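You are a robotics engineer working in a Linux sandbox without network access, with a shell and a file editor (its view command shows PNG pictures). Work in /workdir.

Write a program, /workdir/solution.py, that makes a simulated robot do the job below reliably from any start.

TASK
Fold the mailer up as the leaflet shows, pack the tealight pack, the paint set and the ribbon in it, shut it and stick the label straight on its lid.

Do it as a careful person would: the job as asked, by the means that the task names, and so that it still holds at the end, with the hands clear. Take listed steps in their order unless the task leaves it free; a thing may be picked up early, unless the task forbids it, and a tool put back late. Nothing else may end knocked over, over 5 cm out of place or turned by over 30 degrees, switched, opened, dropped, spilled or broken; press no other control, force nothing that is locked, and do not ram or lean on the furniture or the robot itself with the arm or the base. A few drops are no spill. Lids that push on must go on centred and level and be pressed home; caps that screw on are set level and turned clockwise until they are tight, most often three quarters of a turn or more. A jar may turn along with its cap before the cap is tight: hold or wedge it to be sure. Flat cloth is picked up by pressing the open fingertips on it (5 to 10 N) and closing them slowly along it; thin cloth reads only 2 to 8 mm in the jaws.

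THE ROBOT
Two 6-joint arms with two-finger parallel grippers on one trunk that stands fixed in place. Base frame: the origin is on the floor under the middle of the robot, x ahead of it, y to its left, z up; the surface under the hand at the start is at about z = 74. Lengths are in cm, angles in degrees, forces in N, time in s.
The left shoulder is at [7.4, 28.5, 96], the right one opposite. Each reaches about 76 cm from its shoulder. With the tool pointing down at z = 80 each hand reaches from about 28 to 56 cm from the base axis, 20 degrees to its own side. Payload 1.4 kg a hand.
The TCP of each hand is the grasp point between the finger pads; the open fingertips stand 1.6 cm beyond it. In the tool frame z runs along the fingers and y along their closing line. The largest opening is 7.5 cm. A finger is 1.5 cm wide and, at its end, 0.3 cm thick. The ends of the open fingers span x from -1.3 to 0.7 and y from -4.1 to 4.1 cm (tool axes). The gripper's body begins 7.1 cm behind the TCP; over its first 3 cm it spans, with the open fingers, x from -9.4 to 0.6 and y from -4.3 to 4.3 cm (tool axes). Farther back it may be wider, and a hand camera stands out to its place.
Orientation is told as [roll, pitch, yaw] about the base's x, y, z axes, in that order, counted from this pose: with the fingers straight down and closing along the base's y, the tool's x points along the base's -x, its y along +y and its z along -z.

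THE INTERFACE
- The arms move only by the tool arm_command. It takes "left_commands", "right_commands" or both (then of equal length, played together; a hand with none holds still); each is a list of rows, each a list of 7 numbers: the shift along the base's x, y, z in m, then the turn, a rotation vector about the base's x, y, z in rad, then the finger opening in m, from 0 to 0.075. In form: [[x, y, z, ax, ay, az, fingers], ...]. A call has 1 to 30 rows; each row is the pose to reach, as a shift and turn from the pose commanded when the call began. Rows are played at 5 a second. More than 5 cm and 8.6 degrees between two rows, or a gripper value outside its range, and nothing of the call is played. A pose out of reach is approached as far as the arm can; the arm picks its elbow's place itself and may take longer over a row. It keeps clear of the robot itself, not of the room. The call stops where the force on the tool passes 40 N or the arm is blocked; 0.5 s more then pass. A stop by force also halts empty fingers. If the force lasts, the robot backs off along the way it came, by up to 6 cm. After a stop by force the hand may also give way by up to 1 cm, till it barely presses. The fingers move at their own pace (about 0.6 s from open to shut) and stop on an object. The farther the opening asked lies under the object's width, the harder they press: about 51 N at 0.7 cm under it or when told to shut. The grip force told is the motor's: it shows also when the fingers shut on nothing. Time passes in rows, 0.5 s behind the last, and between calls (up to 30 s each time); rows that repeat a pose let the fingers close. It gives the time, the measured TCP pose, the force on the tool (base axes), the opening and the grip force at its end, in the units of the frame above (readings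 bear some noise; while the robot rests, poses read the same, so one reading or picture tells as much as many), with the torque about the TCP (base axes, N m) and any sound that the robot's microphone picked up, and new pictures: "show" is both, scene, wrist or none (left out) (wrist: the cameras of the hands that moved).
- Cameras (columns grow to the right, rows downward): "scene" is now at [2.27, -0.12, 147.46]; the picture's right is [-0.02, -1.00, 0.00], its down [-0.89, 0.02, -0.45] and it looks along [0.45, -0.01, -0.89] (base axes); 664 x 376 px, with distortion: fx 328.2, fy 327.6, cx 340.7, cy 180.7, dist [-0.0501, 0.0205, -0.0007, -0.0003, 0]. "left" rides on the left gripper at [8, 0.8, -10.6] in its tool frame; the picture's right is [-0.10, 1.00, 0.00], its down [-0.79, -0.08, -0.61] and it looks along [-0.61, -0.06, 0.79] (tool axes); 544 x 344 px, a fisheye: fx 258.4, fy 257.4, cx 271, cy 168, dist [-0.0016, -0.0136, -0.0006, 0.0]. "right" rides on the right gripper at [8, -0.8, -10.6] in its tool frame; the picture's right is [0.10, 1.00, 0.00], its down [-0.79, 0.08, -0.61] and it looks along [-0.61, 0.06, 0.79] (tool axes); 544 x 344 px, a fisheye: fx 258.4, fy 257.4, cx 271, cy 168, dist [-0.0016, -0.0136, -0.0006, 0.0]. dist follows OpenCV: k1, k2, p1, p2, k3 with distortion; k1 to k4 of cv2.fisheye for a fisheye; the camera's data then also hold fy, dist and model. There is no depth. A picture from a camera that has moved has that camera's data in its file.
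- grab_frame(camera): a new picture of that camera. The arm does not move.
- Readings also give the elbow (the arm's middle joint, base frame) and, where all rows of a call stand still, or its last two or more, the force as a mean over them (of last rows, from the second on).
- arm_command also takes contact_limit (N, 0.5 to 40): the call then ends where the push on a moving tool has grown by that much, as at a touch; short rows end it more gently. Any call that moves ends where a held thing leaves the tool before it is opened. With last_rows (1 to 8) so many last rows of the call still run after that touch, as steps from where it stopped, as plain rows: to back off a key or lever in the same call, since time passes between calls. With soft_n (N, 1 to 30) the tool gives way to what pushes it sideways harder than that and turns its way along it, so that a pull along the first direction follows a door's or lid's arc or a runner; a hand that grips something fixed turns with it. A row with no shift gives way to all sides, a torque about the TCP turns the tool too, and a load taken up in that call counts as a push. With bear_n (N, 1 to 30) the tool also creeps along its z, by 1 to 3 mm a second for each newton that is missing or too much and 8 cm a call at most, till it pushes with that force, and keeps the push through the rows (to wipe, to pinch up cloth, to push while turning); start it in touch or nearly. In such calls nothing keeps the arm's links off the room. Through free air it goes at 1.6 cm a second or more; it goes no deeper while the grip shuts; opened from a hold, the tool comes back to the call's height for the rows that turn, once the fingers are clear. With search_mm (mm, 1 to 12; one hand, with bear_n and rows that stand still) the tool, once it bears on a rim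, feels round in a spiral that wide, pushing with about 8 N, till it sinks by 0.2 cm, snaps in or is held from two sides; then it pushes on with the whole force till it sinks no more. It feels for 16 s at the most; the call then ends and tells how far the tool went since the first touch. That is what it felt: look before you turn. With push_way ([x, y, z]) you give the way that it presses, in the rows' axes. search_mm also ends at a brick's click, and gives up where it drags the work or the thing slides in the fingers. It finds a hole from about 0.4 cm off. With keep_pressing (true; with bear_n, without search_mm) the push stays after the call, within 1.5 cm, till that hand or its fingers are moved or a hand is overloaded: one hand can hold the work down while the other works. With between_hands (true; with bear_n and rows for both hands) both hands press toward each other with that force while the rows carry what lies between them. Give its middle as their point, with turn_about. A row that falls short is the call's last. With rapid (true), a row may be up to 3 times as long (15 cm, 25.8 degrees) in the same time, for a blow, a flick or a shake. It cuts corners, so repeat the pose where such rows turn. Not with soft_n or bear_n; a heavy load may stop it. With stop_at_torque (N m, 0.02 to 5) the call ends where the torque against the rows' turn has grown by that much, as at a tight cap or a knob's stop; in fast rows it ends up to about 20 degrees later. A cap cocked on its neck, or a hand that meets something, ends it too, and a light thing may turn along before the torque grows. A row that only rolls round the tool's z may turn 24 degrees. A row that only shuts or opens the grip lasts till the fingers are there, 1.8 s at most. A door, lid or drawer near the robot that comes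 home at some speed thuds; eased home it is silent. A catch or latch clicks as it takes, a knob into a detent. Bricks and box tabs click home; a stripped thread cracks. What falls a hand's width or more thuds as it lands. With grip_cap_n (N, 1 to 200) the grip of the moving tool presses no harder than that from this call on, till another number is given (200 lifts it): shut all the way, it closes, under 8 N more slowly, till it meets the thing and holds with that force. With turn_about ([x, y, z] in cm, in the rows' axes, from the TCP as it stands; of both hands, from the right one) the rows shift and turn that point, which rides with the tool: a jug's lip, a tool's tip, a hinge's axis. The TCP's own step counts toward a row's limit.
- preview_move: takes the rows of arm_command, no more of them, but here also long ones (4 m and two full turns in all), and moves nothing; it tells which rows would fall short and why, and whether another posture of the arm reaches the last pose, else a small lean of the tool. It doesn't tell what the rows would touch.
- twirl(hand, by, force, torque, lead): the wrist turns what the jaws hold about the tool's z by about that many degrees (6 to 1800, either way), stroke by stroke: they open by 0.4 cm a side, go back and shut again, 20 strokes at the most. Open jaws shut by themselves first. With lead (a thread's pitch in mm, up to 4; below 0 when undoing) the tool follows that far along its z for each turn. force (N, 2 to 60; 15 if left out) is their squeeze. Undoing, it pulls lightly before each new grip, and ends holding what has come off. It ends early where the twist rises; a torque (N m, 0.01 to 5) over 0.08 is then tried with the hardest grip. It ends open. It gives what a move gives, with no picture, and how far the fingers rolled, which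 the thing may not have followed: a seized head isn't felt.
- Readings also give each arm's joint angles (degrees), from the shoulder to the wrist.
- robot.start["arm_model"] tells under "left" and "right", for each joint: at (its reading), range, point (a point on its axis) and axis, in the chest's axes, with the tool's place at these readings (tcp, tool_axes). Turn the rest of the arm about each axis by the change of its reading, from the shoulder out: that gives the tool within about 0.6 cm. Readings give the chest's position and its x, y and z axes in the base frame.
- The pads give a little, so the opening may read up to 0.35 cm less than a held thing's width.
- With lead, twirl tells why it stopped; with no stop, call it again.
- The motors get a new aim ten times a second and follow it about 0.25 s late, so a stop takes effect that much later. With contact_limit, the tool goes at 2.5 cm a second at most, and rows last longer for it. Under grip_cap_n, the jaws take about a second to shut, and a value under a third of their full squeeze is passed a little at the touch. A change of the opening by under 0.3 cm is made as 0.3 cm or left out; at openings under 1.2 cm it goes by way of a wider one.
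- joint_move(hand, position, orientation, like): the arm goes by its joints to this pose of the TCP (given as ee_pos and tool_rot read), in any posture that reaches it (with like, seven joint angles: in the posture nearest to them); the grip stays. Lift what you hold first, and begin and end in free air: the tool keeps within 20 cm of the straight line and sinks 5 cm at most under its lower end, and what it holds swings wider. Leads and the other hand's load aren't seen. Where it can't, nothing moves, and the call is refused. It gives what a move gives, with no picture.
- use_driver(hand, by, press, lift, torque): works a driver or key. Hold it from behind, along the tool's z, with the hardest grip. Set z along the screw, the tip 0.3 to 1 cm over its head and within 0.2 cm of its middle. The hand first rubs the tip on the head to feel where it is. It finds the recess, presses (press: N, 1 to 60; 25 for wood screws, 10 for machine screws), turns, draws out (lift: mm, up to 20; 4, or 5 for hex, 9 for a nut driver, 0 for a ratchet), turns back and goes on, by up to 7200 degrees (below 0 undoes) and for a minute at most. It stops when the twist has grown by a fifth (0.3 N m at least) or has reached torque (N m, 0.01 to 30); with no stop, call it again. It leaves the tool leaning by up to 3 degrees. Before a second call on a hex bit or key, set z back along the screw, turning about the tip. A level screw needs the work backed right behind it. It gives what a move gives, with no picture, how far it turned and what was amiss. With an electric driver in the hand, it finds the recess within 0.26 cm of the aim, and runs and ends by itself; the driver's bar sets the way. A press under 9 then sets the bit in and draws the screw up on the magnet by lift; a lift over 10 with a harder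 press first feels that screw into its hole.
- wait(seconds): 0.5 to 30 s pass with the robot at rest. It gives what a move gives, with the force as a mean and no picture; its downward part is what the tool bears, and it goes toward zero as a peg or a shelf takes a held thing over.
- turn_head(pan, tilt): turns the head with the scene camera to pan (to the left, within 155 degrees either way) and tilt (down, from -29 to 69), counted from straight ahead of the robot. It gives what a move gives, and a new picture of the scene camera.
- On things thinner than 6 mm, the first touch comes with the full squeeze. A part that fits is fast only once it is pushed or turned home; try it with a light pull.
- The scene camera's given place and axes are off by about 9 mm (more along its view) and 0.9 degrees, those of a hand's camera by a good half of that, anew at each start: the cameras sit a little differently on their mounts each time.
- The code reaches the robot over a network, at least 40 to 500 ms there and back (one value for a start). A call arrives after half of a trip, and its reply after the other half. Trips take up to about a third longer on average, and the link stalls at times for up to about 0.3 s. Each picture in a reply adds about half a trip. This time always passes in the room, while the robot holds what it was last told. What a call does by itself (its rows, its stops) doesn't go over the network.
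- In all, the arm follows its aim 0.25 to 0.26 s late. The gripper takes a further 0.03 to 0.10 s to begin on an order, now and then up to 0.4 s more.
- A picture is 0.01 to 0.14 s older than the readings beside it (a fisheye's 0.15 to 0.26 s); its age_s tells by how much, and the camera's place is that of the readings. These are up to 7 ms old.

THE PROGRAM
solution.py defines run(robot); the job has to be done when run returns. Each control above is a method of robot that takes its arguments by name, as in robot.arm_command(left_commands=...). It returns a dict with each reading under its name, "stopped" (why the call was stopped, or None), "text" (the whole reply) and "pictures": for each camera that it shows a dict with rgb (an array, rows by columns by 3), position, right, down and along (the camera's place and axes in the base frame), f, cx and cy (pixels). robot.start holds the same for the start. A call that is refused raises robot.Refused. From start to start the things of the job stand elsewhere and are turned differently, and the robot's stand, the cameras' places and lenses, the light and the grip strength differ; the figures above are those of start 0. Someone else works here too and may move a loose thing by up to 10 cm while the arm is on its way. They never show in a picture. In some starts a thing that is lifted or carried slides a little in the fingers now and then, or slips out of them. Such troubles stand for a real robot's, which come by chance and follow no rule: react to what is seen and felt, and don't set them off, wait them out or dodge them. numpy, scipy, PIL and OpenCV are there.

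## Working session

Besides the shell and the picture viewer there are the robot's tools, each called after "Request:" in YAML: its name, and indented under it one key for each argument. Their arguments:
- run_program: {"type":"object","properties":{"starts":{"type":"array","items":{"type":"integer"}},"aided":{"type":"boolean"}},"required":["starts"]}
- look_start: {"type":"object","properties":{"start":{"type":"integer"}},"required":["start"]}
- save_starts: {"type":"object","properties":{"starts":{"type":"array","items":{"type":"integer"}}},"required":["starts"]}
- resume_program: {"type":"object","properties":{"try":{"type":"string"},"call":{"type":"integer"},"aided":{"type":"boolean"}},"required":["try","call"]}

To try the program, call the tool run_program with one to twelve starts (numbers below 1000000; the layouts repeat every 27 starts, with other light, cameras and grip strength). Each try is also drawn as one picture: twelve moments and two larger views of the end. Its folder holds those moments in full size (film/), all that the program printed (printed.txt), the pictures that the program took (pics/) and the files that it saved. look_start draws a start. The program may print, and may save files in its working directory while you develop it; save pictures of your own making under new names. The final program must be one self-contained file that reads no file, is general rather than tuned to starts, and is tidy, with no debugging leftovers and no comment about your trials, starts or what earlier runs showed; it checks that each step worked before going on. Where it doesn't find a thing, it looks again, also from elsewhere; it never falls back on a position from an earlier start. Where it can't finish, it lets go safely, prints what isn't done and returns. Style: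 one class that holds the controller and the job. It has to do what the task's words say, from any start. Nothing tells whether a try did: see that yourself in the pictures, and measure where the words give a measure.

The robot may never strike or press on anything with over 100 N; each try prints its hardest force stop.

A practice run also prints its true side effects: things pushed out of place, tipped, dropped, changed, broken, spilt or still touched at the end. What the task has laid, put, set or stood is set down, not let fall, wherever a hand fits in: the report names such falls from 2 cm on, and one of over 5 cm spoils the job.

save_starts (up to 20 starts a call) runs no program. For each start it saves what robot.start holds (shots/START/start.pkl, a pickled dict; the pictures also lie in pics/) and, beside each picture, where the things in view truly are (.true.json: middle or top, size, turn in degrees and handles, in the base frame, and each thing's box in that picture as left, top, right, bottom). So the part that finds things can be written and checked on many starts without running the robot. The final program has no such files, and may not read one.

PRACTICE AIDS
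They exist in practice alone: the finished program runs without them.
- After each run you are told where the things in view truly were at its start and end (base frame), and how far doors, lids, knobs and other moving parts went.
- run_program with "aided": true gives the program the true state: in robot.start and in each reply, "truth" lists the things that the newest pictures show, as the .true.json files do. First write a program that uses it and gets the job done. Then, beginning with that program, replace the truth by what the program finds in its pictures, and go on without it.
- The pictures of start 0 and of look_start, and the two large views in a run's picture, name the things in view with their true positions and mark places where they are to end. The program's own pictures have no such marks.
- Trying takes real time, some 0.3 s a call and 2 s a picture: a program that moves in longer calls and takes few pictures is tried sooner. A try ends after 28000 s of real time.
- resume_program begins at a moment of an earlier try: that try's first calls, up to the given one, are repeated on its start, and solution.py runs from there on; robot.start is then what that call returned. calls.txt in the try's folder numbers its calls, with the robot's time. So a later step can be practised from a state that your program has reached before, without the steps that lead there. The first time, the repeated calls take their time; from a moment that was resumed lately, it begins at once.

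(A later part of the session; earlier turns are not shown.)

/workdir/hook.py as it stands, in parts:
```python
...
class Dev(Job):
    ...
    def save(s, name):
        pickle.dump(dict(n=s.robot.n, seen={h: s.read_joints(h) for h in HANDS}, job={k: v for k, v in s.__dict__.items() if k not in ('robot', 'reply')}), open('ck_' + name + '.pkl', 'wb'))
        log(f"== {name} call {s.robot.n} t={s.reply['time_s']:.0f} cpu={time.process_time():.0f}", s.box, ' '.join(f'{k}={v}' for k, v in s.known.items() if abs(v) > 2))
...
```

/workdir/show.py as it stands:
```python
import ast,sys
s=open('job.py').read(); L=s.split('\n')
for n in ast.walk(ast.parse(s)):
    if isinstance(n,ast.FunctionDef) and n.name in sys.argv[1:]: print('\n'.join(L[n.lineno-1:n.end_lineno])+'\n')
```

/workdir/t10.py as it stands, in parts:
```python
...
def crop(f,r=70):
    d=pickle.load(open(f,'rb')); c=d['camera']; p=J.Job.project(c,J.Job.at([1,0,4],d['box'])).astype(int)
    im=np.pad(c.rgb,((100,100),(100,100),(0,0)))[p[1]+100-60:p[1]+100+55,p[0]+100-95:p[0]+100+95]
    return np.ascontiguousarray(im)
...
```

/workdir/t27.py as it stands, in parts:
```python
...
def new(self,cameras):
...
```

View /workdir/view/a.png

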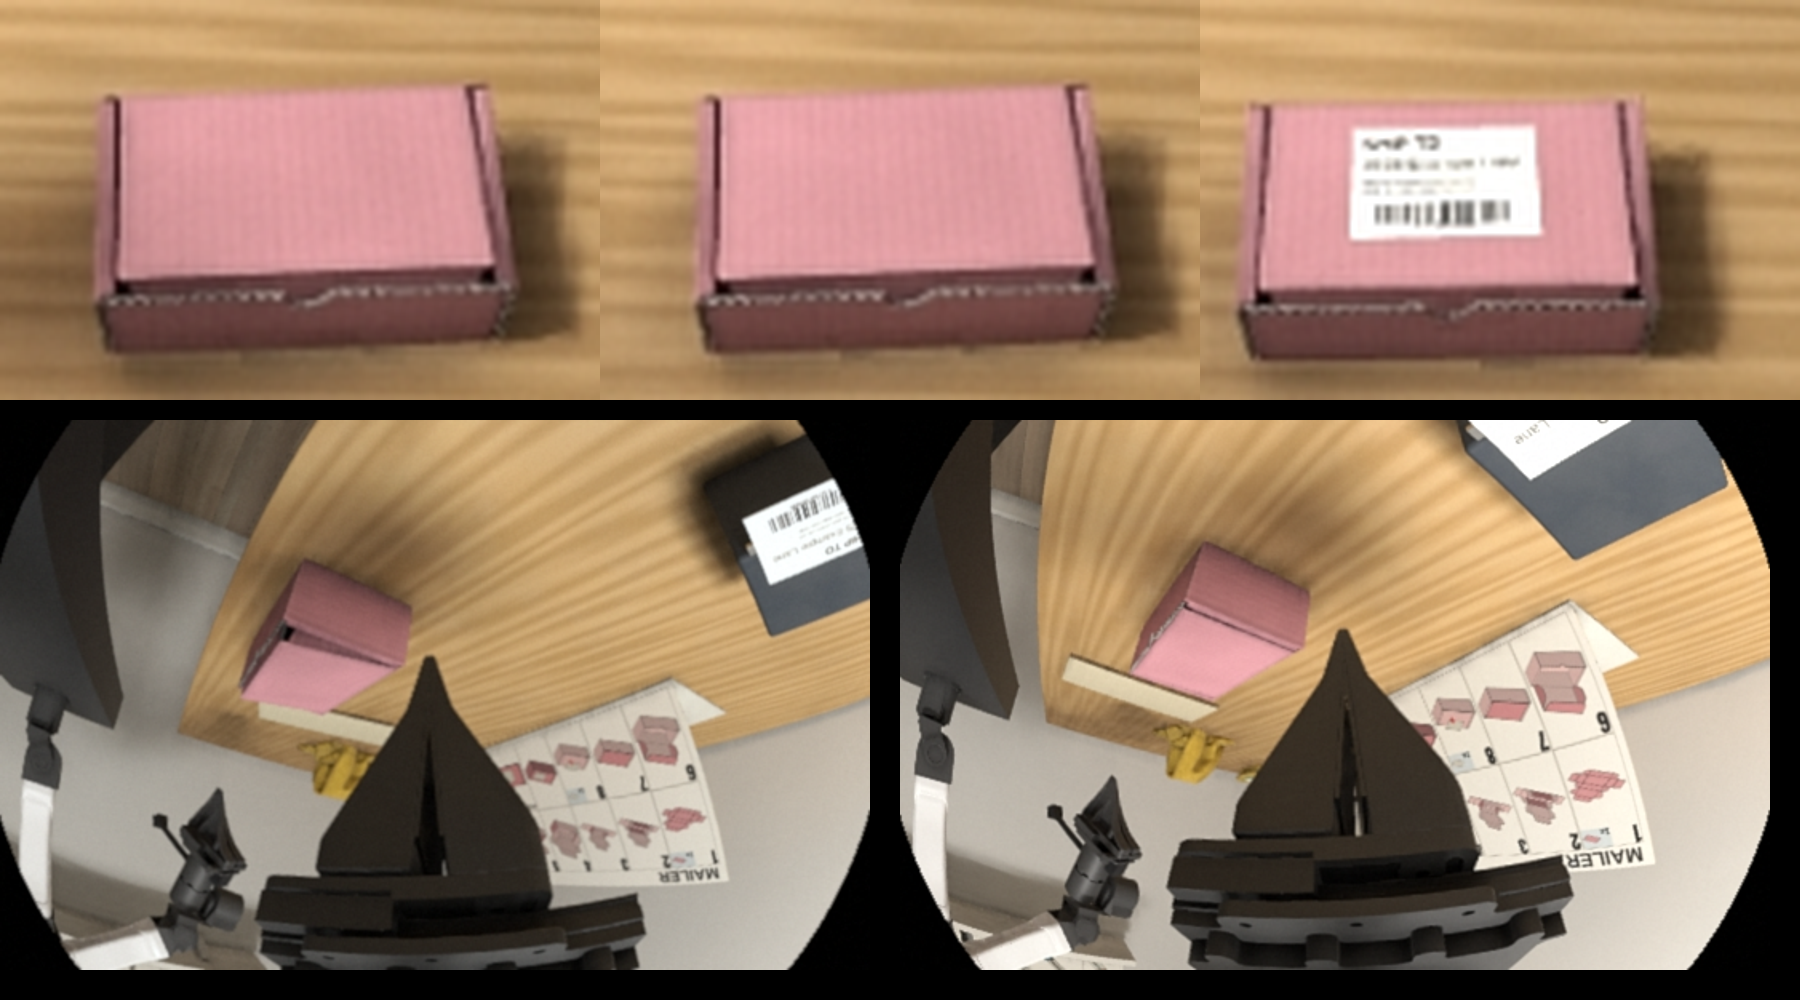

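```bash
cd /workdir; ls runs | sed 's/_start.*//' | sort -n | uniq -c | tail -18 | tr '\n' ' '; echo; cat hook.py | head -120; cat t42.py | head -30; for d in $(ls -d runs/139_start*|head -3); do echo $d; ls $d | tr '\n' ' '; done
```

```text
     10 129      12 130       4 131       1 132       1 133       1 134       1 135      12 136       2 137       1 138      12 139       4 140       1 141       1 142       5 143       6 144      12 145      12 146 


# ======================================================== development hook
import pickle, sys, time, traceback
np.set_printoptions(suppress=True, linewidth=170, precision=2)
SHORT = {'front wall':'F','back wall':'B','lid':'L','tuck flap':'T','left front ear':'lfe','right front ear':'rfe','left back ear':'lbe','right back ear':'rbe','left outer wall':'lo','right outer wall':'ro','left wall top':'lt','right wall top':'rt','left inner wall':'li','right inner wall':'ri','left lid wing':'lw','right lid wing':'rw'}
PIV = {'F': (-5.62, 0), 'B': (5.62, 0), 'lo': (0, 9.82), 'ro': (0, -9.82)}
def log(*a):
    with open('log.txt', 'a') as f: print(*a, file=f)
def truebox(truth):
    T = {t['name']: t for t in truth}; m = T.get('mailer')
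    if not m: return None
    A = {SHORT[n[7:]]: t for n, t in T.items() if n[7:] in SHORT}
    y = [atan(A[k]['axis'][1], A[k]['axis'][0]) + o for k, o in (('F', -90), ('B', 90), ('L', 90), ('lo', 0), ('ro', 180)) if k in A]
    return np.array([*m['centre'][:2], np.mean([(a + 180) % 360 - 180 for a in y]) if y else (m['yaw'] + 270) % 360 - 180])
class Counted:
    def __init__(s, robot, n=0): s._r = robot; s.n = n; s.notes = []; s.start = robot.start; s.Refused = robot.Refused; s.truth = robot.start.get('truth') or []
    def __getattr__(s, name):
        f = getattr(s._r, name)
        def call(**k):
            o = f(**k); s.n += 1
            if name == 'preview_move' and 'short' in o['text']: s.notes[:] = [n for n in s.notes if n[:2] != 'PV'] + ['PV%d:' % (1 + sum(int(n[2]) for n in s.notes if n[:2] == 'PV') % 9) + re.sub(r'hand would fall short|the arm would meet|; .*', '', o['text'])[:60]]
            if o.get('truth'): s.truth = o['truth']
            s.notes += re.findall('heard:.*', o.get('text', '')) + ([o['stopped'][:90]] if o.get('stopped') else []) + re.findall('.*short.*', o.get('text', '') if name != 'preview_move' else '')
            return o
        return call
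class Dev(Job):
    gauge = np.zeros(3); last = {}; known = {}
    def caller(s):
        f = sys._getframe(1)
        while f.f_code.co_name in ('move', 'work', 'play', 'drive', 'settle', 'tell', 'approach', 'look', 'carry', 'locate', 'stand_by', 'park', 'take_aside', '<genexpr>', '<lambda>'): f = f.f_back
        return f'{f.f_code.co_name}:{f.f_lineno}'
    def tell(s, hands=(), tag=''):
        T = {t['name']: t for t in s.robot.truth}; A = {SHORT[n[7:]]: round(t['now']) for n, t in T.items() if n[7:] in SHORT}
        ch = {k: v for k, v in A.items() if abs(v - s.last.get(k, 0)) > 1.5}; s.last = {**s.last, **ch}; s.known = {**s.known, **A}
        b = truebox(s.robot.truth); box = ''
        if b is not None and s.box is not None:
            d = b - s.gauge - s.box; box = 'd[%.1f,%.1f,%.0f]' % tuple(d) + (' tilt%d' % T['mailer']['tilt'] if T['mailer']['tilt'] > 1 else '')
        H = ' '.join(f"{h[0].upper()}{(s.local(s.where(h)) if s.box is not None else s.where(h)).round(1).tolist()}F{np.array(s.reply[h + '_wrist_force']).round().astype(int).tolist()}g{s.width(h):.1f}/{s.reply[h + '_grip_force']:.0f}".replace(' ', '') for h in hands)
        log(f"[{s.robot.n}] {s.caller()} {tag}", ' '.join(f'{k}={v}' for k, v in ch.items()), '|', box, H, *s.robot.notes); s.robot.notes.clear()
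    def play(s, rows, **k):
        try: super().play(rows, **k)
        finally:
            if s.caller()[:6] != 'settle' and sys._getframe(1).f_code.co_name != 'settle': s.tell(list(rows))
        for c in WATCH.get(s.caller().split(':')[0], ()): s.look(c)
    def move(s, **k):
        P = {h: (k[h] if isinstance(k[h], list) else [k[h]]) for h in HANDS if h in k}
        if s.caller().split(':')[0] not in WATCH: return super().move(**k)
        n = max(map(len, P.values()))
        for i in range(n): super().move(**{**k, **{h: p[i] if i < len(p) else {} for h, p in P.items()}, **({} if i == n - 1 else {'rest': 0})})
    def look(s, name='scene'):
        c = super().look(name)
        pickle.dump(dict(camera=c, box=s.box, angles=s.angles, truth=s.robot.truth, gauge=s.gauge, known=s.known), open(f'snap_{s.robot.n:03d}_{s.caller().split(":")[0]}_{name}.pkl', 'wb'))
        return c
    def fit_mailer(s, camera, loose, reach):
        f = super().fit_mailer(camera, loose, reach); b = truebox(s.robot.truth)
        if reach == 4: return f
        if f and (loose or abs(f.x[:3] / [1, 1, 4]).max() > .3 or f.wrong > 15 or b is None or abs((f.box - b + s.gauge) / [1, 1, 4]).max() > .3): log('    fit', reach, 'moved', f.x[:3], 'err', f.box - (b - s.gauge) if b is not None else '', {k: round(f.angles[k]) for k in loose}, f.matched, f.wrong)
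        if not f: log('    fit none')
        return f
    def calibrate(s, *a):
        ok = super().calibrate(*a); b = truebox(s.robot.truth)
        if ok and b is not None: s.gauge = b - s.box
        log('calibrated', ok, s.box, 'gauge', s.gauge); return ok
    def filling(s):
        a = super().filling(); log('    filling', a, [(t['name'], s.local(t['centre'] - np.r_[s.gauge[:2], 0]).round(1).tolist(), t['yaw'], t['tilt']) for t in s.robot.truth if t['name'] in PLACES]); return a
    def is_bent(s, name):
        r = super().is_bent(name); log('    is_bent', name, r); return r
    def lid_angle(s):
        r = super().lid_angle(); log('    lid_angle', r); return r
    def choose_place(s, *a, **k):
        g = super().choose_place(*a, **k); log('    place', g); return g
    def relocate(s, c):
        super().relocate(c); log('    relocated', s.box, {k: round(s.angles.get(k, 0)) for k in c})
    def save(s, name):
        pickle.dump(dict(n=s.robot.n, seen={h: s.read_joints(h) for h in HANDS}, job={k: v for k, v in s.__dict__.items() if k not in ('robot', 'reply')}), open('ck_' + name + '.pkl', 'wb'))
        log(f"== {name} call {s.robot.n} t={s.reply['time_s']:.0f} cpu={time.process_time():.0f}", s.box, ' '.join(f'{k}={v}' for k, v in s.known.items() if abs(v) > 2))
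NAMES = 'find front rfe back rbe straight rside change lfe lbe lside tea lw tuck rw shut label'.split()
def run(robot):
    j = Dev(Counted(robot))
    def logged(step):
        def go():
            try: step()
            except Exception:
                log('TROUBLE', [f'{f.name}:{f.lineno}' for f in traceback.extract_tb(sys.exc_info()[2])[1:]], repr(sys.exc_info()[1]))
                try: j.look()
                except Exception: pass
                if not RETRY: raise KeyboardInterrupt
                raise
        return go
    try:
        if RESUME:
            import glob
            sts = [(p, pickle.load(open(p, 'rb'))) for r in (RESUME if isinstance(RESUME, list) else [RESUME]) for p in glob.glob('/workdir/runs/%s*/ck_%s.pkl' % r)]
            p, st = min(sts, key=lambda e: sum(abs(e[1]['job']['arms'][h].q - j.read_joints(h)).sum() for h in HANDS) if 'seen' not in e[1] else sum(abs(e[1]['seen'][h] - j.read_joints(h)).sum() for h in HANDS))
            first = p.split('ck_')[1][:-4]; first = {'pai': 'tea', 'rib': 'tea'}.get(first, first); log('resumed', p); st['job']['filled'] = None if isinstance(st['job'].get('filled'), dict) else st['job'].get('filled'); j.__dict__.update(st['job']); j.robot.n = st['n']; fix(j)
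        for name, (what, step, creases) in list(zip(NAMES, j.steps()))[NAMES.index(first) if RESUME else 0:]:
            j.save(name)
            if name == UNTIL: break
            if not j.attempt(what, logged(step), creases): log('FAILED', name); return
        else: j.save('end')
        extra(j)
    except (Exception, KeyboardInterrupt):
        log('FAILED', [f'{f.name}:{f.lineno}' for f in traceback.extract_tb(sys.exc_info()[2])], repr(sys.exc_info()[1]))
RETRY = True
RESUME = None; UNTIL = None; WATCH = {}
def extra(j): pass
def fix(j): pass
def _slip(s):
    r = Job.label_slip(s); log('    slip', r, [(s.local(np.array(t['centre']) - np.r_[s.gauge[:2], 0]) - s.local(s.where('left')), t['yaw'], t['tilt']) for t in s.robot.truth if t['name'] == 'label']); return r
Dev.label_slip = _slip
import sys,glob,json,pickle
import numpy as np, cv2
from job import *
def cam_of(p):
    m=json.load(open(p[:-4]+'.json'))
    g=lambda *k:next(m[x] for x in k if x in m)
    axes=Rotation.from_matrix(np.array([m['right'],m['down'],m['along']]).T).as_matrix()
    return SimpleNamespace(rgb=cv2.imread(p)[...,::-1].copy(),position=np.array(m['position']),axes=axes,dist=m['dist'],fisheye=m['model']=='fisheye',focal=np.array([g('f','fx'),m['fy']]),centre=np.array([m['cx'],m['cy']]))
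class R:
    Refused=Exception
    start=pickle.load(open('shots/0/start.pkl','rb'))
def setup(d):
    p=sorted(glob.glob(d+'/pics/*_scene.png'))[3]
    cam=cam_of(p); j=Job(R()); j.box=j.find_blank(cam)
    if j.box is None: return None,None
    f=j.fit_mailer(cam,(),2); j.box=f.box
    j.edge=j.table_edge(cam); j.nearest=min(j.edge+10,42)
    j.park=lambda *a:None; j.locate=lambda *a:None; j.look=lambda *a:cam; j.clear_of_trunk=lambda *a:True
    return j,cam
if __name__=='__main__':
  seen=set()
  for d in sorted(glob.glob('runs/13[069]_start*')+glob.glob('runs/129_start*'),reverse=True):
    n=int(d.split('start')[1])
    if n%27 in seen: continue
    j,cam=setup(d)
    if j is None: print(d,'none'); continue
    seen.add(n%27)
    x,y,yaw=j.box; fh=j.front_hand(j.box)
    off=x - max(38.8 + 0.3 * max(y - 6, 0), j.nearest - 1.5)
    spots = [[ahead, np.clip(y, -9, 9), yaw] for ahead in (40, 41, 42)]
runs/139_start195
calls.txt film film.png pics printed.txt solution.py runs/139_start196
calls.txt film film.png pics printed.txt solution.py runs/139_start197
calls.txt film film.png pics printed.txt solution.py 
```

```bash
cd /workdir; cat f.sh lg.sh; grep -l "click" runs/13[0-9]_*/log.txt 2>/dev/null | wc -l; d=$(ls runs/13[0-9]_*/ck_label.pkl | tail -1 | xargs dirname); echo $d; grep -n -i "click\|sound\|STEP\|==" $d/log.txt | cut -c1-200 | tail -30; grep -n "LID_TOP\|^TABLE\|^FEEDER" src/1_head.py; python show.py fit_mailer look project sample channels at local stand_by
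```

```text
#!/bin/sh
# f.sh RUN:START step [lines] [width]: the log of a step, without the letting go
./lg.sh $1 0 99999 ${4:-150} | sed -n "/^== $2 /,\$p" | grep -v 'let_go:\|choose_place\|    place' | sed "s/'\(work\|move\|play\|run\|add_rows\|leg\|<lambda>\|<genexpr>\):[0-9]*',\? \?//g" | head -${3:-40}
#!/bin/sh
# lg.sh RUN [from-call] [to-call] [width]: log between calls; RUN is a prefix, or 087:14 for a start
d=$(ls -d runs/$(echo $1 | sed 's/:\(.*\)/_start\1/')  runs/$1* 2>/dev/null | head -1)
awk -v n=${2:-40} -v m=${3:-9999} '/^\[/{c=substr($1,2)+0} c>=n && c<=m {print}' $d/log.txt | cut -c1-${4:-170}
6
runs/131_start194
1:== find call 0 t=0 cpu=0 None 
24:== front call 58 t=83 cpu=7 [42.12 -3.3   4.88] 
51:== rfe call 122 t=168 cpu=8 [41.46 -0.76 -6.22] F=60
62:== back call 149 t=199 cpu=8 [41.29 -0.59 -7.34] rfe=94 F=86
77:== rbe call 178 t=241 cpu=9 [41.09 -0.61 -7.28] rfe=96 lbe=-40 B=94 L=-38 F=90 rbe=-40 rw=13
87:== straight call 196 t=268 cpu=9 [41.13 -0.41 -7.03] rfe=94 lbe=-40 B=81 L=-16 F=87 rbe=91 rw=13
92:== rside call 204 t=282 cpu=10 [41.13 -0.51 -6.78] rfe=94 lbe=-40 B=92 L=-10 F=87 rbe=91
101:[223] press_tabs:1303  ri=100 rt=80 | d[0.2,0.1,1] R[2.9,-9.4,2.2]F[-3,0,7]g0.9/6 heard: click, click
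107:== change call 232 t=321 cpu=10 [41.38  0.1  -5.14] ri=88 rt=91 rfe=90 li=4 ro=90 lbe=-40 B=91 L=-10 F=87 rbe=90
123:== lfe call 265 t=356 cpu=11 [41.52 -3.63  0.26] ri=89 rt=91 rfe=90 ro=90 lbe=-40 B=91 L=-14 F=87 rbe=90
130:== lbe call 277 t=372 cpu=11 [41.52 -3.77  0.4 ] ri=89 rt=91 rfe=90 ro=90 lfe=94 lbe=-40 B=91 L=-14 F=88 rbe=90
140:== lside call 295 t=403 cpu=12 [41.62 -3.72  0.02] ri=89 rt=91 rfe=90 ro=90 lfe=94 lbe=172 B=91 L=-14 F=88 rbe=90
148:[313] press_tabs:1303  li=100 lt=80 | d[0.1,-0.2,-1] L[2.6,9.5,2.4]F[-4,2,8]g0.9/6 heard: click, click
154:== tea call 322 t=441 cpu=12 [42.09 -3.76 -2.36] ri=89 rt=91 rfe=90 li=88 ro=90 lt=91 lfe=90 lo=90 lbe=90 B=91 L=-14 F=89 rbe=90
230:== lw call 514 t=638 cpu=18 [42.12 -3.7  -1.19] ri=89 rt=90 rfe=90 li=88 ro=90 lt=91 lfe=90 lo=90 lbe=90 B=91 L=-14 F=89 rbe=90
251:== tuck call 552 t=678 cpu=19 [42.15 -3.8  -1.8 ] ri=89 rt=90 rfe=90 li=88 ro=90 lt=91 lfe=90 lo=90 lbe=90 lw=94 B=90 L=-3 F=90 rbe=90
277:== rw call 606 t=738 cpu=19 [42.3  -3.89 -2.47] ri=89 rt=90 rfe=90 li=88 ro=90 lt=91 lfe=90 lo=90 lbe=90 lw=94 B=91 T=86 F=90 rbe=90
299:== shut call 644 t=779 cpu=20 [41.98 -4.09 -3.89] ri=89 rt=90 rfe=90 li=88 ro=90 lt=91 lfe=90 lo=90 lbe=90 lw=94 B=90 L=4 T=82 F=90 rbe=90 rw=94
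315:== label call 673 t=813 cpu=20 [41.42 -3.75 -2.16] ri=89 rt=90 rfe=90 li=88 ro=90 lt=91 lfe=90 lo=90 lbe=90 lw=94 B=91 L=91 T=88 F=89 rbe=90 rw=93
343:== end call 768 t=951 cpu=23 [41.41 -3.66 -1.72] ri=89 rt=90 rfe=90 li=88 ro=90 lt=91 lfe=90 lo=90 lbe=90 lw=94 B=91 L=91 T=88 F=89 rbe=90 rw=93
22:TABLE = 74.0
35:LID_TOP = 6.6
    def at(points, box):
        """Base-frame place of points in the frame that stands on the table at box (x, y, yaw)."""
        return np.asarray(points, float) @ turn([0, 0, box[2]]).T + [box[0], box[1], TABLE]

    def local(self, points):
        return (np.asarray(points, float) - [*self.box[:2], TABLE]) @ turn([0, 0, self.box[2]])

    def project(camera, points):
        x, y, z = np.moveaxis((np.asarray(points, float) - camera.position) @ camera.axes, -1, 0)
        k = camera.dist
        if camera.fisheye:
            radius = np.hypot(x, y) + 1e-12
            angle = np.minimum(np.arctan2(radius, z), 1.6)
            t = angle * angle
            scale = angle * (1 + t * (k[0] + t * (k[1] + t * (k[2] + t * k[3])))) / radius
            a, b = x * scale, y * scale
        else:
            a, b = x / np.maximum(z, 1e-3), y / np.maximum(z, 1e-3)
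            t = np.minimum(a * a + b * b, 2.5)
            scale = 1 + t * (k[0] + t * (k[1] + t * k[4]))
            a, b = (a * scale + 2 * k[2] * a * b + k[3] * (t + 2 * a * a),
                    b * scale + k[2] * (t + 2 * b * b) + 2 * k[3] * a * b)
        return np.stack([a, b], -1) * camera.focal + camera.centre

    def look(self, name="scene"):
        """A new picture of that camera with the place where the camera truly is."""
        shot = self.robot.grab_frame(camera=name)["pictures"][name]
        axes = Rotation.from_matrix(np.array([shot["right"], shot["down"], shot["along"]]).T).as_matrix()
        camera = SimpleNamespace(
            rgb=shot["rgb"], position=np.array(shot["position"]), axes=axes, dist=shot["dist"],
            fisheye=shot["model"] == "fisheye", focal=np.array([shot["f"], shot["fy"]]),
            centre=np.array([shot["cx"], shot["cy"]]))
        if name == "scene":
            return self.shifted(camera, self.scene_error)
        arm = self.arms[name]
        camera.q = self.read_joints(name)
        tcp, rot = self.fk(arm, camera.q)[:2]
        camera.mount = rot.T @ (camera.position - tcp) - TIP, rot.T @ axes
        camera.position, camera.axes = self.hand_camera(arm, camera, arm.error)
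        return camera

    def sample(image, pixels):
        return map_coordinates(np.asarray(image, np.float32), [pixels[..., 1], pixels[..., 0]], order=1)

    def channels(camera):
        return np.moveaxis(cv2.GaussianBlur(camera.rgb.astype(np.float32), (0, 0), 0.7) + 4, -1, 0)

    def fit_mailer(self, camera, loose, reach):
        """Fits the mailer's place, within reach of where it was, and the angles of the loose creases."""
        eye = self.local(camera.position)
        rims = self.rims(self.angles, eye)

        def angles(x):
            return {**self.angles, **{name: self.angles.get(name, 0) + more for name, more in zip(loose, x[3:])}}

        def draw(x):
            return self.project(camera, self.at(self.rims(angles(x), eye) if x[3:].any() else rims, self.box + x[:3]))

        shifts = np.arange(-reach, reach + 0.1, 1.0)
        fit = self.fit_outline(camera, draw, [np.r_[x, y, yaw, np.zeros(len(loose))] for x in shifts for y in shifts
                                              for yaw in np.arange(-reach, reach + 0.1, 2) * 3],
                               np.r_[5, 5, 15, [6] * len(loose)])
        if fit:
            fit.box, fit.angles = self.box + fit.x[:3], angles(fit.x)
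        return fit

    def stand_by(self, *hands):
        """Takes hands aside, out of the scene camera's view of the mailer."""
        goals = {hand: waypoint([-3, 28 * SIDE[hand], 17], lean(hand, 45, 25, 15), free=True) for hand in hands}
        self.take_aside(goals, lambda hand: [np.clip(self.box[0], 38, 42), np.clip(self.box[1], -8, 8), 0])
```

```bash
cd /workdir; for r in 131_start194 $(ls runs/1[34][0-9]_*/ck_label.pkl | xargs -n1 dirname | sed 's/runs.//' | head -5); do echo $r; sed -n '/^== shut /,/^== label /p' runs/$r/log.txt | grep "shut_lid\|lid_angle" | tail -7| cut -c1-140; done; echo; grep -h "shut_lid.*heard" runs/*/log.txt | wc -l; grep -h "shut_lid.*heard" runs/*/log.txt | tail -3 | cut -c1-200; grep -n "grab_frame" runs/146_start225/calls.txt | tail -16 | tr '\n' ';'; sed -n '685,716p' runs/146_start225/calls.txt | tr '\n' ';'
```

```text
131_start194
[661] shut_lid:1614  T=127 L=57 | d[0.1,-0.0,0] L[-2.0,-0.1,9.9]F[0,-1,4]g3.4/2
[663] shut_lid:1614  L=69 | d[0.1,-0.0,0] L[-2.6,-0.0,8.4]F[0,1,3]g3.4/2
[665] shut_lid:1614  T=124 L=74 | d[0.3,-0.1,0] L[-2.7,-0.0,7.4]F[0,1,4]g3.7/0
[667] shut_lid:1622  F=89 T=88 L=91 | d[-0.7,0.3,2] L[-5.9,0.4,6.2]F[-1,1,9]g7.5/0
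[669] shut_lid:1629   | d[-0.7,0.3,2] L[-6.8,7.0,16.0]F[0,0,-1]g7.5/0
[671] lid_angle:639   | d[-0.7,0.3,2] L[-4.9,27.5,16.9]F[2,1,0]g0.0/44
    lid_angle 90
131_start175
[842] shut_lid:1614  T=124 L=61 | d[0.3,0.1,1] L[-2.1,0.0,9.6]F[0,0,2]g3.4/2
[844] shut_lid:1614  L=69 | d[0.3,0.1,1] L[-2.6,0.1,8.3]F[-1,-1,3]g3.4/2
[846] shut_lid:1614  L=74 | d[0.4,0.1,1] L[-2.5,-0.0,7.4]F[-1,1,6]g3.7/0
[848] shut_lid:1622  T=88 L=91 | d[-0.6,0.5,2] L[-5.9,0.6,6.3]F[-1,2,10]g7.5/0
[850] shut_lid:1629   | d[-0.6,0.5,2] L[-6.7,7.1,16.0]F[0,0,-1]g7.5/0
[852] lid_angle:639   | d[-0.6,0.5,2] L[-4.7,27.8,17.1]F[1,1,0]g0.0/46
    lid_angle 90
131_start179
[680] shut_lid:1614  T=128 L=56 | d[0.1,0.1,-0] L[-1.9,-0.2,10.0]F[0,0,3]g3.4/2
[682] shut_lid:1614  L=67 | d[0.2,0.1,-0] L[-2.4,-0.2,8.5]F[-1,0,2]g3.4/2
[684] shut_lid:1614  L=74 | d[0.3,0.1,0] L[-2.6,-0.2,7.3]F[0,0,4]g3.5/3
[686] shut_lid:1622  T=88 L=91 rt=89 | d[-0.7,0.5,1] L[-5.9,0.4,6.2]F[-1,1,11]g7.5/0
[688] shut_lid:1629   | d[-0.7,0.5,1] L[-6.5,6.9,16.2]F[0,0,0]g7.5/0
[690] lid_angle:639   | d[-0.7,0.5,1] L[-3.7,27.7,17.0]F[1,0,0]g0.0/46
    lid_angle 90
131_start194
[661] shut_lid:1614  T=127 L=57 | d[0.1,-0.0,0] L[-2.0,-0.1,9.9]F[0,-1,4]g3.4/2
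[663] shut_lid:1614  L=69 | d[0.1,-0.0,0] L[-2.6,-0.0,8.4]F[0,1,3]g3.4/2
[665] shut_lid:1614  T=124 L=74 | d[0.3,-0.1,0] L[-2.7,-0.0,7.4]F[0,1,4]g3.7/0
[667] shut_lid:1622  F=89 T=88 L=91 | d[-0.7,0.3,2] L[-5.9,0.4,6.2]F[-1,1,9]g7.5/0
[669] shut_lid:1629   | d[-0.7,0.3,2] L[-6.8,7.0,16.0]F[0,0,-1]g7.5/0
[671] lid_angle:639   | d[-0.7,0.3,2] L[-4.9,27.5,16.9]F[2,1,0]g0.0/44
    lid_angle 90

0
677:677 872.9 s grab_frame;678:678 873.5 s grab_frame;681:681 877.3 s grab_frame;712:712 918.5 s grab_frame;713:713 919.0 s grab_frame;716:716 923.1 s grab_frame;717:717 923.7 s grab_frame;720:720 925.9 s grab_frame;723:723 930.0 s grab_frame;726:726 935.3 s grab_frame;761:761 978.3 s grab_frame;762:762 979.0 s grab_frame;765:765 984.9 s grab_frame;794:794 1033.3 s grab_frame;805:805 1064.4 s grab_frame;806:806 1065.0 s grab_frame;685 883.2 s arm_command;686 883.6 s preview_move;687 885.3 s arm_command;688 885.6 s preview_move;689 886.9 s arm_command;690 887.2 s preview_move;691 888.5 s arm_command;692 888.8 s preview_move;693 890.1 s arm_command;694 890.5 s preview_move;695 892.1 s arm_command;696 892.5 s preview_move;697 894.1 s arm_command;698 894.5 s preview_move;699 896.7 s arm_command;700 897.1 s preview_move;701 902.6 s arm_command;702 902.9 s preview_move;703 905.4 s arm_command;704 905.7 s preview_move;705 908.2 s arm_command;706 908.6 s preview_move;707 911.0 s arm_command;708 911.4 s preview_move;709 915.1 s arm_command;710 915.5 s preview_move;711 918.1 s arm_command;712 918.5 s grab_frame;713 919.0 s grab_frame;714 919.7 s preview_move;715 922.7 s arm_command;716 923.1 s grab_frame;
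```

```bash
cd /workdir; cat > t50.py <<'E'
import glob,sys
from PIL import Image, ImageDraw
import numpy as np
ds=sorted(glob.glob('runs/14[56]_start*'))
W=Image.new('RGB',(1800,1200))
for i,d in enumerate(ds):
    L=sorted(glob.glob(d+'/pics/*_left.png'),key=lambda p:int(p.split('/')[-1].split('_')[0]))
    im=Image.open(L[-3]).crop((100,50,320,230)).resize((300,246),Image.LANCZOS)
    ImageDraw.Draw(im).text((2,2),d[5:]+' '+L[-3][-12:],fill='blue')
    W.paste(im,(300*(i%6),250*(i//6)))
W.crop((0,0,1800,1000)).save('view/a.png')
E
python t50.py
```

```text
(no output)
```

View /workdir/view/a.png

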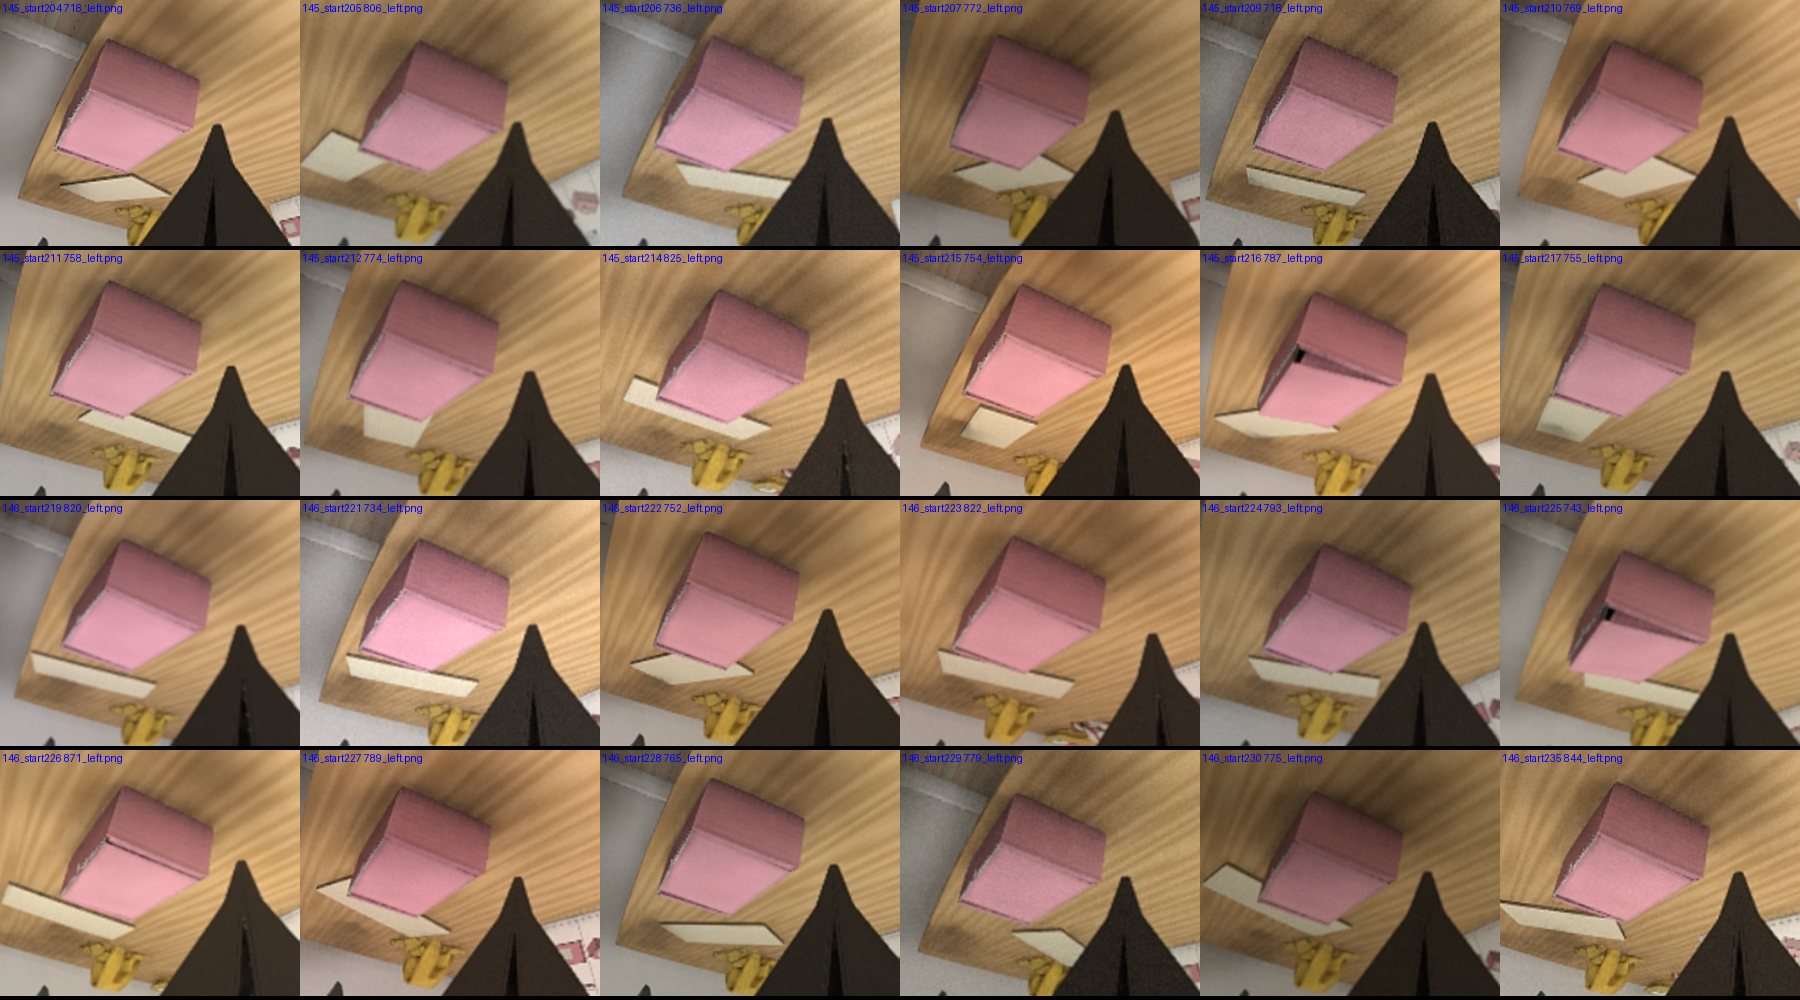

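```bash
cd /workdir; python - <<'E'
import glob
from PIL import Image, ImageDraw
W=Image.new('RGB',(1800,1000))
for r,d in enumerate(['runs/146_start225','runs/145_start216']):
    num=lambda p:int(p.split('/')[-1].split('_')[0])
    L=sorted(glob.glob(d+'/pics/*_left.png'),key=num); S=sorted(glob.glob(d+'/pics/*_scene.png'),key=num)
    a=num(L[-4]); before=[p for p in S if num(p)<a+5]
    for i,p in enumerate([before[-9],before[-2],before[-1]]):
        im=Image.open(p).crop((280,120,424,240)).resize((600,500),Image.LANCZOS); ImageDraw.Draw(im).text((2,2),p,fill='blue'); W.paste(im,(600*i,500*r))
W.save('view/a.png')
E
grep -n grab_frame runs/145_start216/calls.txt | tail -14 | tr '\n' ';'; echo; awk '$1>=725 && $1<=760 && $4=="arm_command"{printf "%s %s; ",$1,$2}' runs/145_start216/calls.txt; echo; cat src/5_pack.py; sed -n 15,75p src/1_head.py
```

```text
739:739 897.9 s grab_frame;760:760 925.6 s grab_frame;761:761 926.1 s grab_frame;764:764 929.8 s grab_frame;765:765 930.2 s grab_frame;768:768 932.3 s grab_frame;771:771 935.8 s grab_frame;774:774 941.4 s grab_frame;811:811 984.0 s grab_frame;812:812 984.7 s grab_frame;815:815 990.1 s grab_frame;840:840 1034.2 s grab_frame;851:851 1064.9 s grab_frame;852:852 1065.4 s grab_frame;
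726 883.8; 728 887.3; 730 890.5; 734 893.1; 738 897.6; 741 901.6; 743 903.6; 745 906.2; 747 907.7; 749 909.7; 751 911.6; 753 913.5; 755 919.3; 757 922.4; 759 925.4; 
    # ---------------------------------------------------------------- packing

    def grasp(self, name, centre, yaw):
        """The best waypoint within reach that takes a thing lying there across its width, or None."""
        away = centre - self.arms["right"].points[0]
        ahead, options, (_, width, height) = atan(away[1], away[0]), [], SIZES[name]
        for yaw in ahead + np.arange(-60, 61, 20) if name == "ribbon" else [yaw, yaw + 180]:
            for back in range(2, 55, 4):
                for side in (0, -8, 8, -14, 14, -20, 20):
                    spin, lift = turn([0, 0, yaw]), 0.55 + 0.45 * width * sin(abs(side)) - height / 2
                    goal = waypoint(centre + spin @ [-0.4, 0, lift], spin @ turn([side, 0, 0]) @ rpy(0, -back, 0),
                                    min(width + 2.4 - abs(side) / 25, 7.5), step=0.6, back=back, side=side)
                    clear_of_trunk = (goal["tip"] - 28 * goal["rot"][:, 2])[0] > 21.6
                    if clear_of_trunk and self.margin("right", goal, beside(goal, 5 * UP)) > 0.7:
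                        options.append((abs(back - 26) / 2 + abs(side) - cos(yaw - ahead), goal))
        return min(options, key=lambda option: option[0])[1] if options else None

    def pull_nearer(self, name, found):
        """Hooks the fingertips over the far edge of a thing that can't be taken where it lies, and draws it nearer."""
        away = (found.centre - self.arms["right"].points[0]) * [1, 1, 0]
        away /= np.linalg.norm(away)
        behind = found.centre + away * (2.6 + (self.corners(name)[0] @ found.rot.T @ away).max())
        hook = waypoint(behind + 0.3 * UP, rpy(0, -52, atan(away[1], away[0])), 3, step=1)
        far = next((far for far in range(12) if self.grasp(name, found.centre - far * away, found.yaw)), None)
        if far is None or self.margin("right", hook) < -1:
            raise RuntimeError(f"the {name} is out of reach")
        self.move(right=beside(hook, 3 * UP, free=True, step=3), rest=2)
        self.move(right=[hook, beside(hook, -(far + 3.5) * away, push=-2 * away - 2 * UP, step=0.7)], rest=3)
        self.move(right=[beside(hook, -(far + 2) * away), beside(hook, 5 * UP - (far + 2) * away)])

    def pick(self, name, found):
        """Takes a thing; gives how it lies in the tool and the tool's lean, or None if that failed."""
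        for _ in range(4):
            goal = self.grasp(name, found.centre, found.yaw)
            if not goal:
                return None
            self.move(rest=2, right=beside(goal, 5 * UP, free=True, step=3.5))
            self.settle("right")
            last, found = found, self.find_thing(self.look("right"), name, BOARD, found.centre)
            if not found:
                return None
            if np.linalg.norm(found.centre - last.centre) < 1.5:
                break
        goal = self.grasp(name, found.centre, found.yaw) or goal
        self.move(right=[beside(goal, 2.5 * UP, step=2), goal])
        for _ in range(2):
            if self.reply["right_wrist_force"][2] > 9:
                goal = beside(goal, 0.25 * UP)
                self.move(right=goal)
        self.move(right=dict(grip=0), rest=5, grip_cap_n=12)
        self.taken_from = goal
        self.move(right=beside(goal, 5 * UP, grip=0, step=2), rest=4)
        if not self.holds(name):
            return None
        centre = goal["rot"].T @ (found.centre - goal["tip"]) * [1, 0, 1]
        return SimpleNamespace(centre=centre, rot=rpy(0, -goal["back"], 0).T, back=goal["back"])

    def holds(self, name):
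        return abs(self.width("right") - SIZES[name][1]) < 0.6 and self.reply["right_grip_force"] > 2

    def filling(self):
        """The area of what lies in the mailer, as far as the scene camera sees it."""
        self.place_tray()
        self.locate("lid")
        camera, (u, v) = self.look(), np.mgrid[-3:5:0.25, -8:8:0.25]
        red, green, _ = self.channels(camera)
        pixels = self.project(camera, self.at(np.stack([u, v, np.full_like(u, 2.2)], -1), self.box))
        return self.sample((red < 1.22 * green) | (red > 2.1 * green), pixels).sum() / 16

    def put(self, name, held):
        """Carries the thing in over the side wall and sets it down on the base, feeling for a way past the walls."""
        v, tilt = PLACES[name]
        rot = lean("right", 0, tilt, np.clip(held.back, 22, 34))
        gate = waypoint([-1, -23, 10], lean("right", 0, 0, 26))
        corners = (np.vstack(self.corners(name)) @ held.rot.T + held.centre) @ rot.T
        self.move(step=3, right=backed(beside(self.aim("right"), 3 * UP), 2, free=True))
        self.approach("right", {**gate, "free": True}, "lid")
        for u in (0.8, -0.2, 1.6):
            if not self.holds(name):
                break
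            down = waypoint([u - corners[:, 0].mean(), v - corners[:, 1].mean(), CARD - corners[:, 2].min()], rot)
            above = beside(down, [0, -0.3 * v, 7.5])
            self.work("right", [beside(above, [-1, 0, 1]), above], rest=2)
            self.settle("right")
            self.work("right", beside(down, 2.4 * UP, step=1.5), rest=2)
            if self.where("right")[2] < self.aim("right")["tip"][2] + 1.2:
                self.settle("right")
                self.work("right", {**down, "step": 0.8, "push": -2 * UP}, rest=2)
                wide, self.taken_from = SIZES[name][1] + 0.6, None
                self.work("right", {**down, "grip": wide}, rest=3, grip_cap_n=200)
                self.work("right", [backed(down, 3, grip=wide), waypoint([-2.5, 0.6 * v, 10.5], rot, wide)])
                break
            self.work("right", above)
        self.work("right", gate)

    def put_back(self):
        """Sets what the right hand carries down where it was taken from."""
        goal, self.taken_from = self.taken_from, None
        if goal and self.width("right") > 1.5 and self.reply["right_grip_force"] > 2:
            self.move(right=[beside(self.aim("right"), 4 * UP, grip=0), beside(goal, 8 * UP, grip=0, free=True, step=3),
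                             {**goal, "grip": 0}, {**goal, "rows": 4}, beside(goal, 6 * UP, step=2)])

    def pack(self):
        """Packs the things one by one; one that is hard to reach waits until the others are out of its way."""
        failures, waited = 0, set()
        while self.to_pack:
            name, filling = self.to_pack[0], self.filling()
            self.filled = filling if self.filled is None else self.filled
            if filling > self.filled + 7:
                self.filled, failures = filling, 0
                self.to_pack.pop(0)
                continue
            failures += 1
            if failures > 4:
                raise RuntimeError(f"the {name} didn't get into the mailer")
            found = self.seek("right", name, BOARD, self.to_pack[1:])
            goal = self.grasp(name, found.centre, found.yaw)
            if (not goal or goal["back"] > 46 or abs(goal["side"]) > 8) and name not in waited:
                waited.add(name)
                failures = 0
                self.to_pack.append(self.to_pack.pop(0))
            elif not goal:
                self.pull_nearer(name, found)
            else:
                held = self.pick(name, found)
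                if held:
                    self.put(name, held)
                self.put_back()
                self.move(right=dict(grip=7.5), grip_cap_n=200)

from scipy.optimize import least_squares, minimize
from scipy.spatial.transform import Rotation

HANDS = ("left", "right")
SIDE = {"left": 1, "right": -1}
OTHER = {"left": "right", "right": "left"}
UP = np.array([0.0, 0.0, 1.0])
TABLE = 74.0

JOINTS = [0, 1, 3, 4, 5, 6]
DOWN = np.diag([-1.0, 1.0, -1.0])
TIP = np.array([0.0, 0.0, 1.6])
WRIST = np.array([4.4, 0.0, 16.63])
CAMERA = np.array([8.0, 0.0, -12.2])
UPPER_ARM, FOREARM = 26.4, np.hypot(6, 24.5)
TIP_CORNERS = np.array([[0.67, 3.95, 1.6], [0.67, -3.95, 1.6]])
FRICTION = np.array([0.17, 0.68, 0.45, 0.3, 0.35, 0.33])
STIFFNESS = np.array([80.0, 80.0, 80.0, 10.0, 10.0, 10.0])

CARD = 0.29
LID_TOP = 6.6
# Panels of the flat blank: parent, the way from the crease to the free edge, corners (the first lies on the crease).
PANELS = {
    "base": (None, None, [(-5.62, -9.82), (5.62, -9.82), (5.62, 9.82), (-5.62, 9.82)]),
    "front": ("base", (-1, 0), [(-5.62, -9.45), (-11.85, -9.45), (-11.85, 9.45), (-5.62, 9.45)]),
    "back": ("base", (1, 0), [(5.62, -9.45), (11.93, -9.45), (11.93, 9.45), (5.62, 9.45)]),
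    "lid": ("back", (1, 0), [(11.93, -8.62), (22.95, -8.62), (22.95, 8.62), (11.93, 8.62)]),
    "tuck": ("lid", (1, 0), [(22.95, -8.2), (27, -8.2), (28.1, -7.6), (28.55, -6.4), (28.55, 6.4), (28.1, 7.6),
                             (27, 8.2), (22.95, 8.2)])}
SIDE_PANELS = {
    "front_ear": ("front", [(-5.9, 9.45), (-5.9, 14.6), (-10.3, 14.6), (-11.6, 12.2), (-11.6, 9.45)]),
    "back_ear": ("back", [(5.9, 9.45), (5.9, 14.6), (10.3, 14.6), (11.7, 12.2), (11.7, 9.45)]),
    "wing": ("lid", [(12.2, 8.62), (13.2, 10.8), (15, 12.7), (17.5, 13.8), (20.5, 13.8), (22.6, 8.62)]),
    "outer": ("base", [(-5.65, 9.82), (-5.65, 16.14), (5.65, 16.14), (5.65, 9.82)]),
    "top": ("{}_outer", [(-5.5, 16.14), (-5.3, 16.83), (5.3, 16.83), (5.5, 16.14)]),
    "inner": ("{}_top", [(-5.3, 16.83), (-5.1, 22.9), (5.1, 22.9), (5.3, 16.83)])}
PANELS.update({f"{hand}_{name}": (parent.format(hand), (0, side), [(u, side * v) for u, v in corners])
               for hand, side in SIDE.items() for name, (parent, corners) in SIDE_PANELS.items()})
RIMS = {name: np.vstack([np.linspace(a, b, int(np.hypot(*np.subtract(b, a)) / 0.6) + 1, endpoint=False)
                         for a, b in zip(corners, np.roll(corners, -1, 0))])
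        for name, (_, _, corners) in PANELS.items()}
FLAT = np.vstack(list(RIMS.values()))
# Points of the table that have to be free for the blank, to fold its right and left side, and to pack and shut it.
ROOM_BLANK = FLAT[FLAT[:, 0] > -4]
ROOM_RIGHT = np.vstack([ROOM_BLANK, [(u, -24) for u in range(3, 22, 3)], [(-3.5, 24)]])
ROOM_TRAY = np.array([(u, v) for u in (-3, 0, 3, 6) for v in (-11, 11)])
ROOM_LEFT = np.vstack([ROOM_TRAY, [(u, v) for u in range(-3, 21, 3) for v in (14, 21, 28, 28 if u > 3 else 34.5)]])

# Each thing's size, how well a picture has to match it (anywhere, and where it is expected), and the height that it
# lies at; for those to pack, their place across the mailer and the tool's outward lean there.
SIZES = {"tealight pack": (8.2, 4.2, 2.0), "paint set": (8.8, 3.2, 2.0), "ribbon": (5.2, 5.2, 1.8),
         "label": (6.6, 9.0, 0.0)}
LEAST_MATCH = {"tealight pack": (0.65, 0.48), "paint set": (0.45, 0.4), "ribbon": (0.45, 0.4), "label": (0.55, 0.5)}
BOARD, FEEDER = 0.9, 7.5
PLACES = {"tealight pack": (5.2, 8), "paint set": (-5.3, -8), "ribbon": (-0.3, 0)}


def sin(angle):
    return np.sin(np.radians(angle))
```

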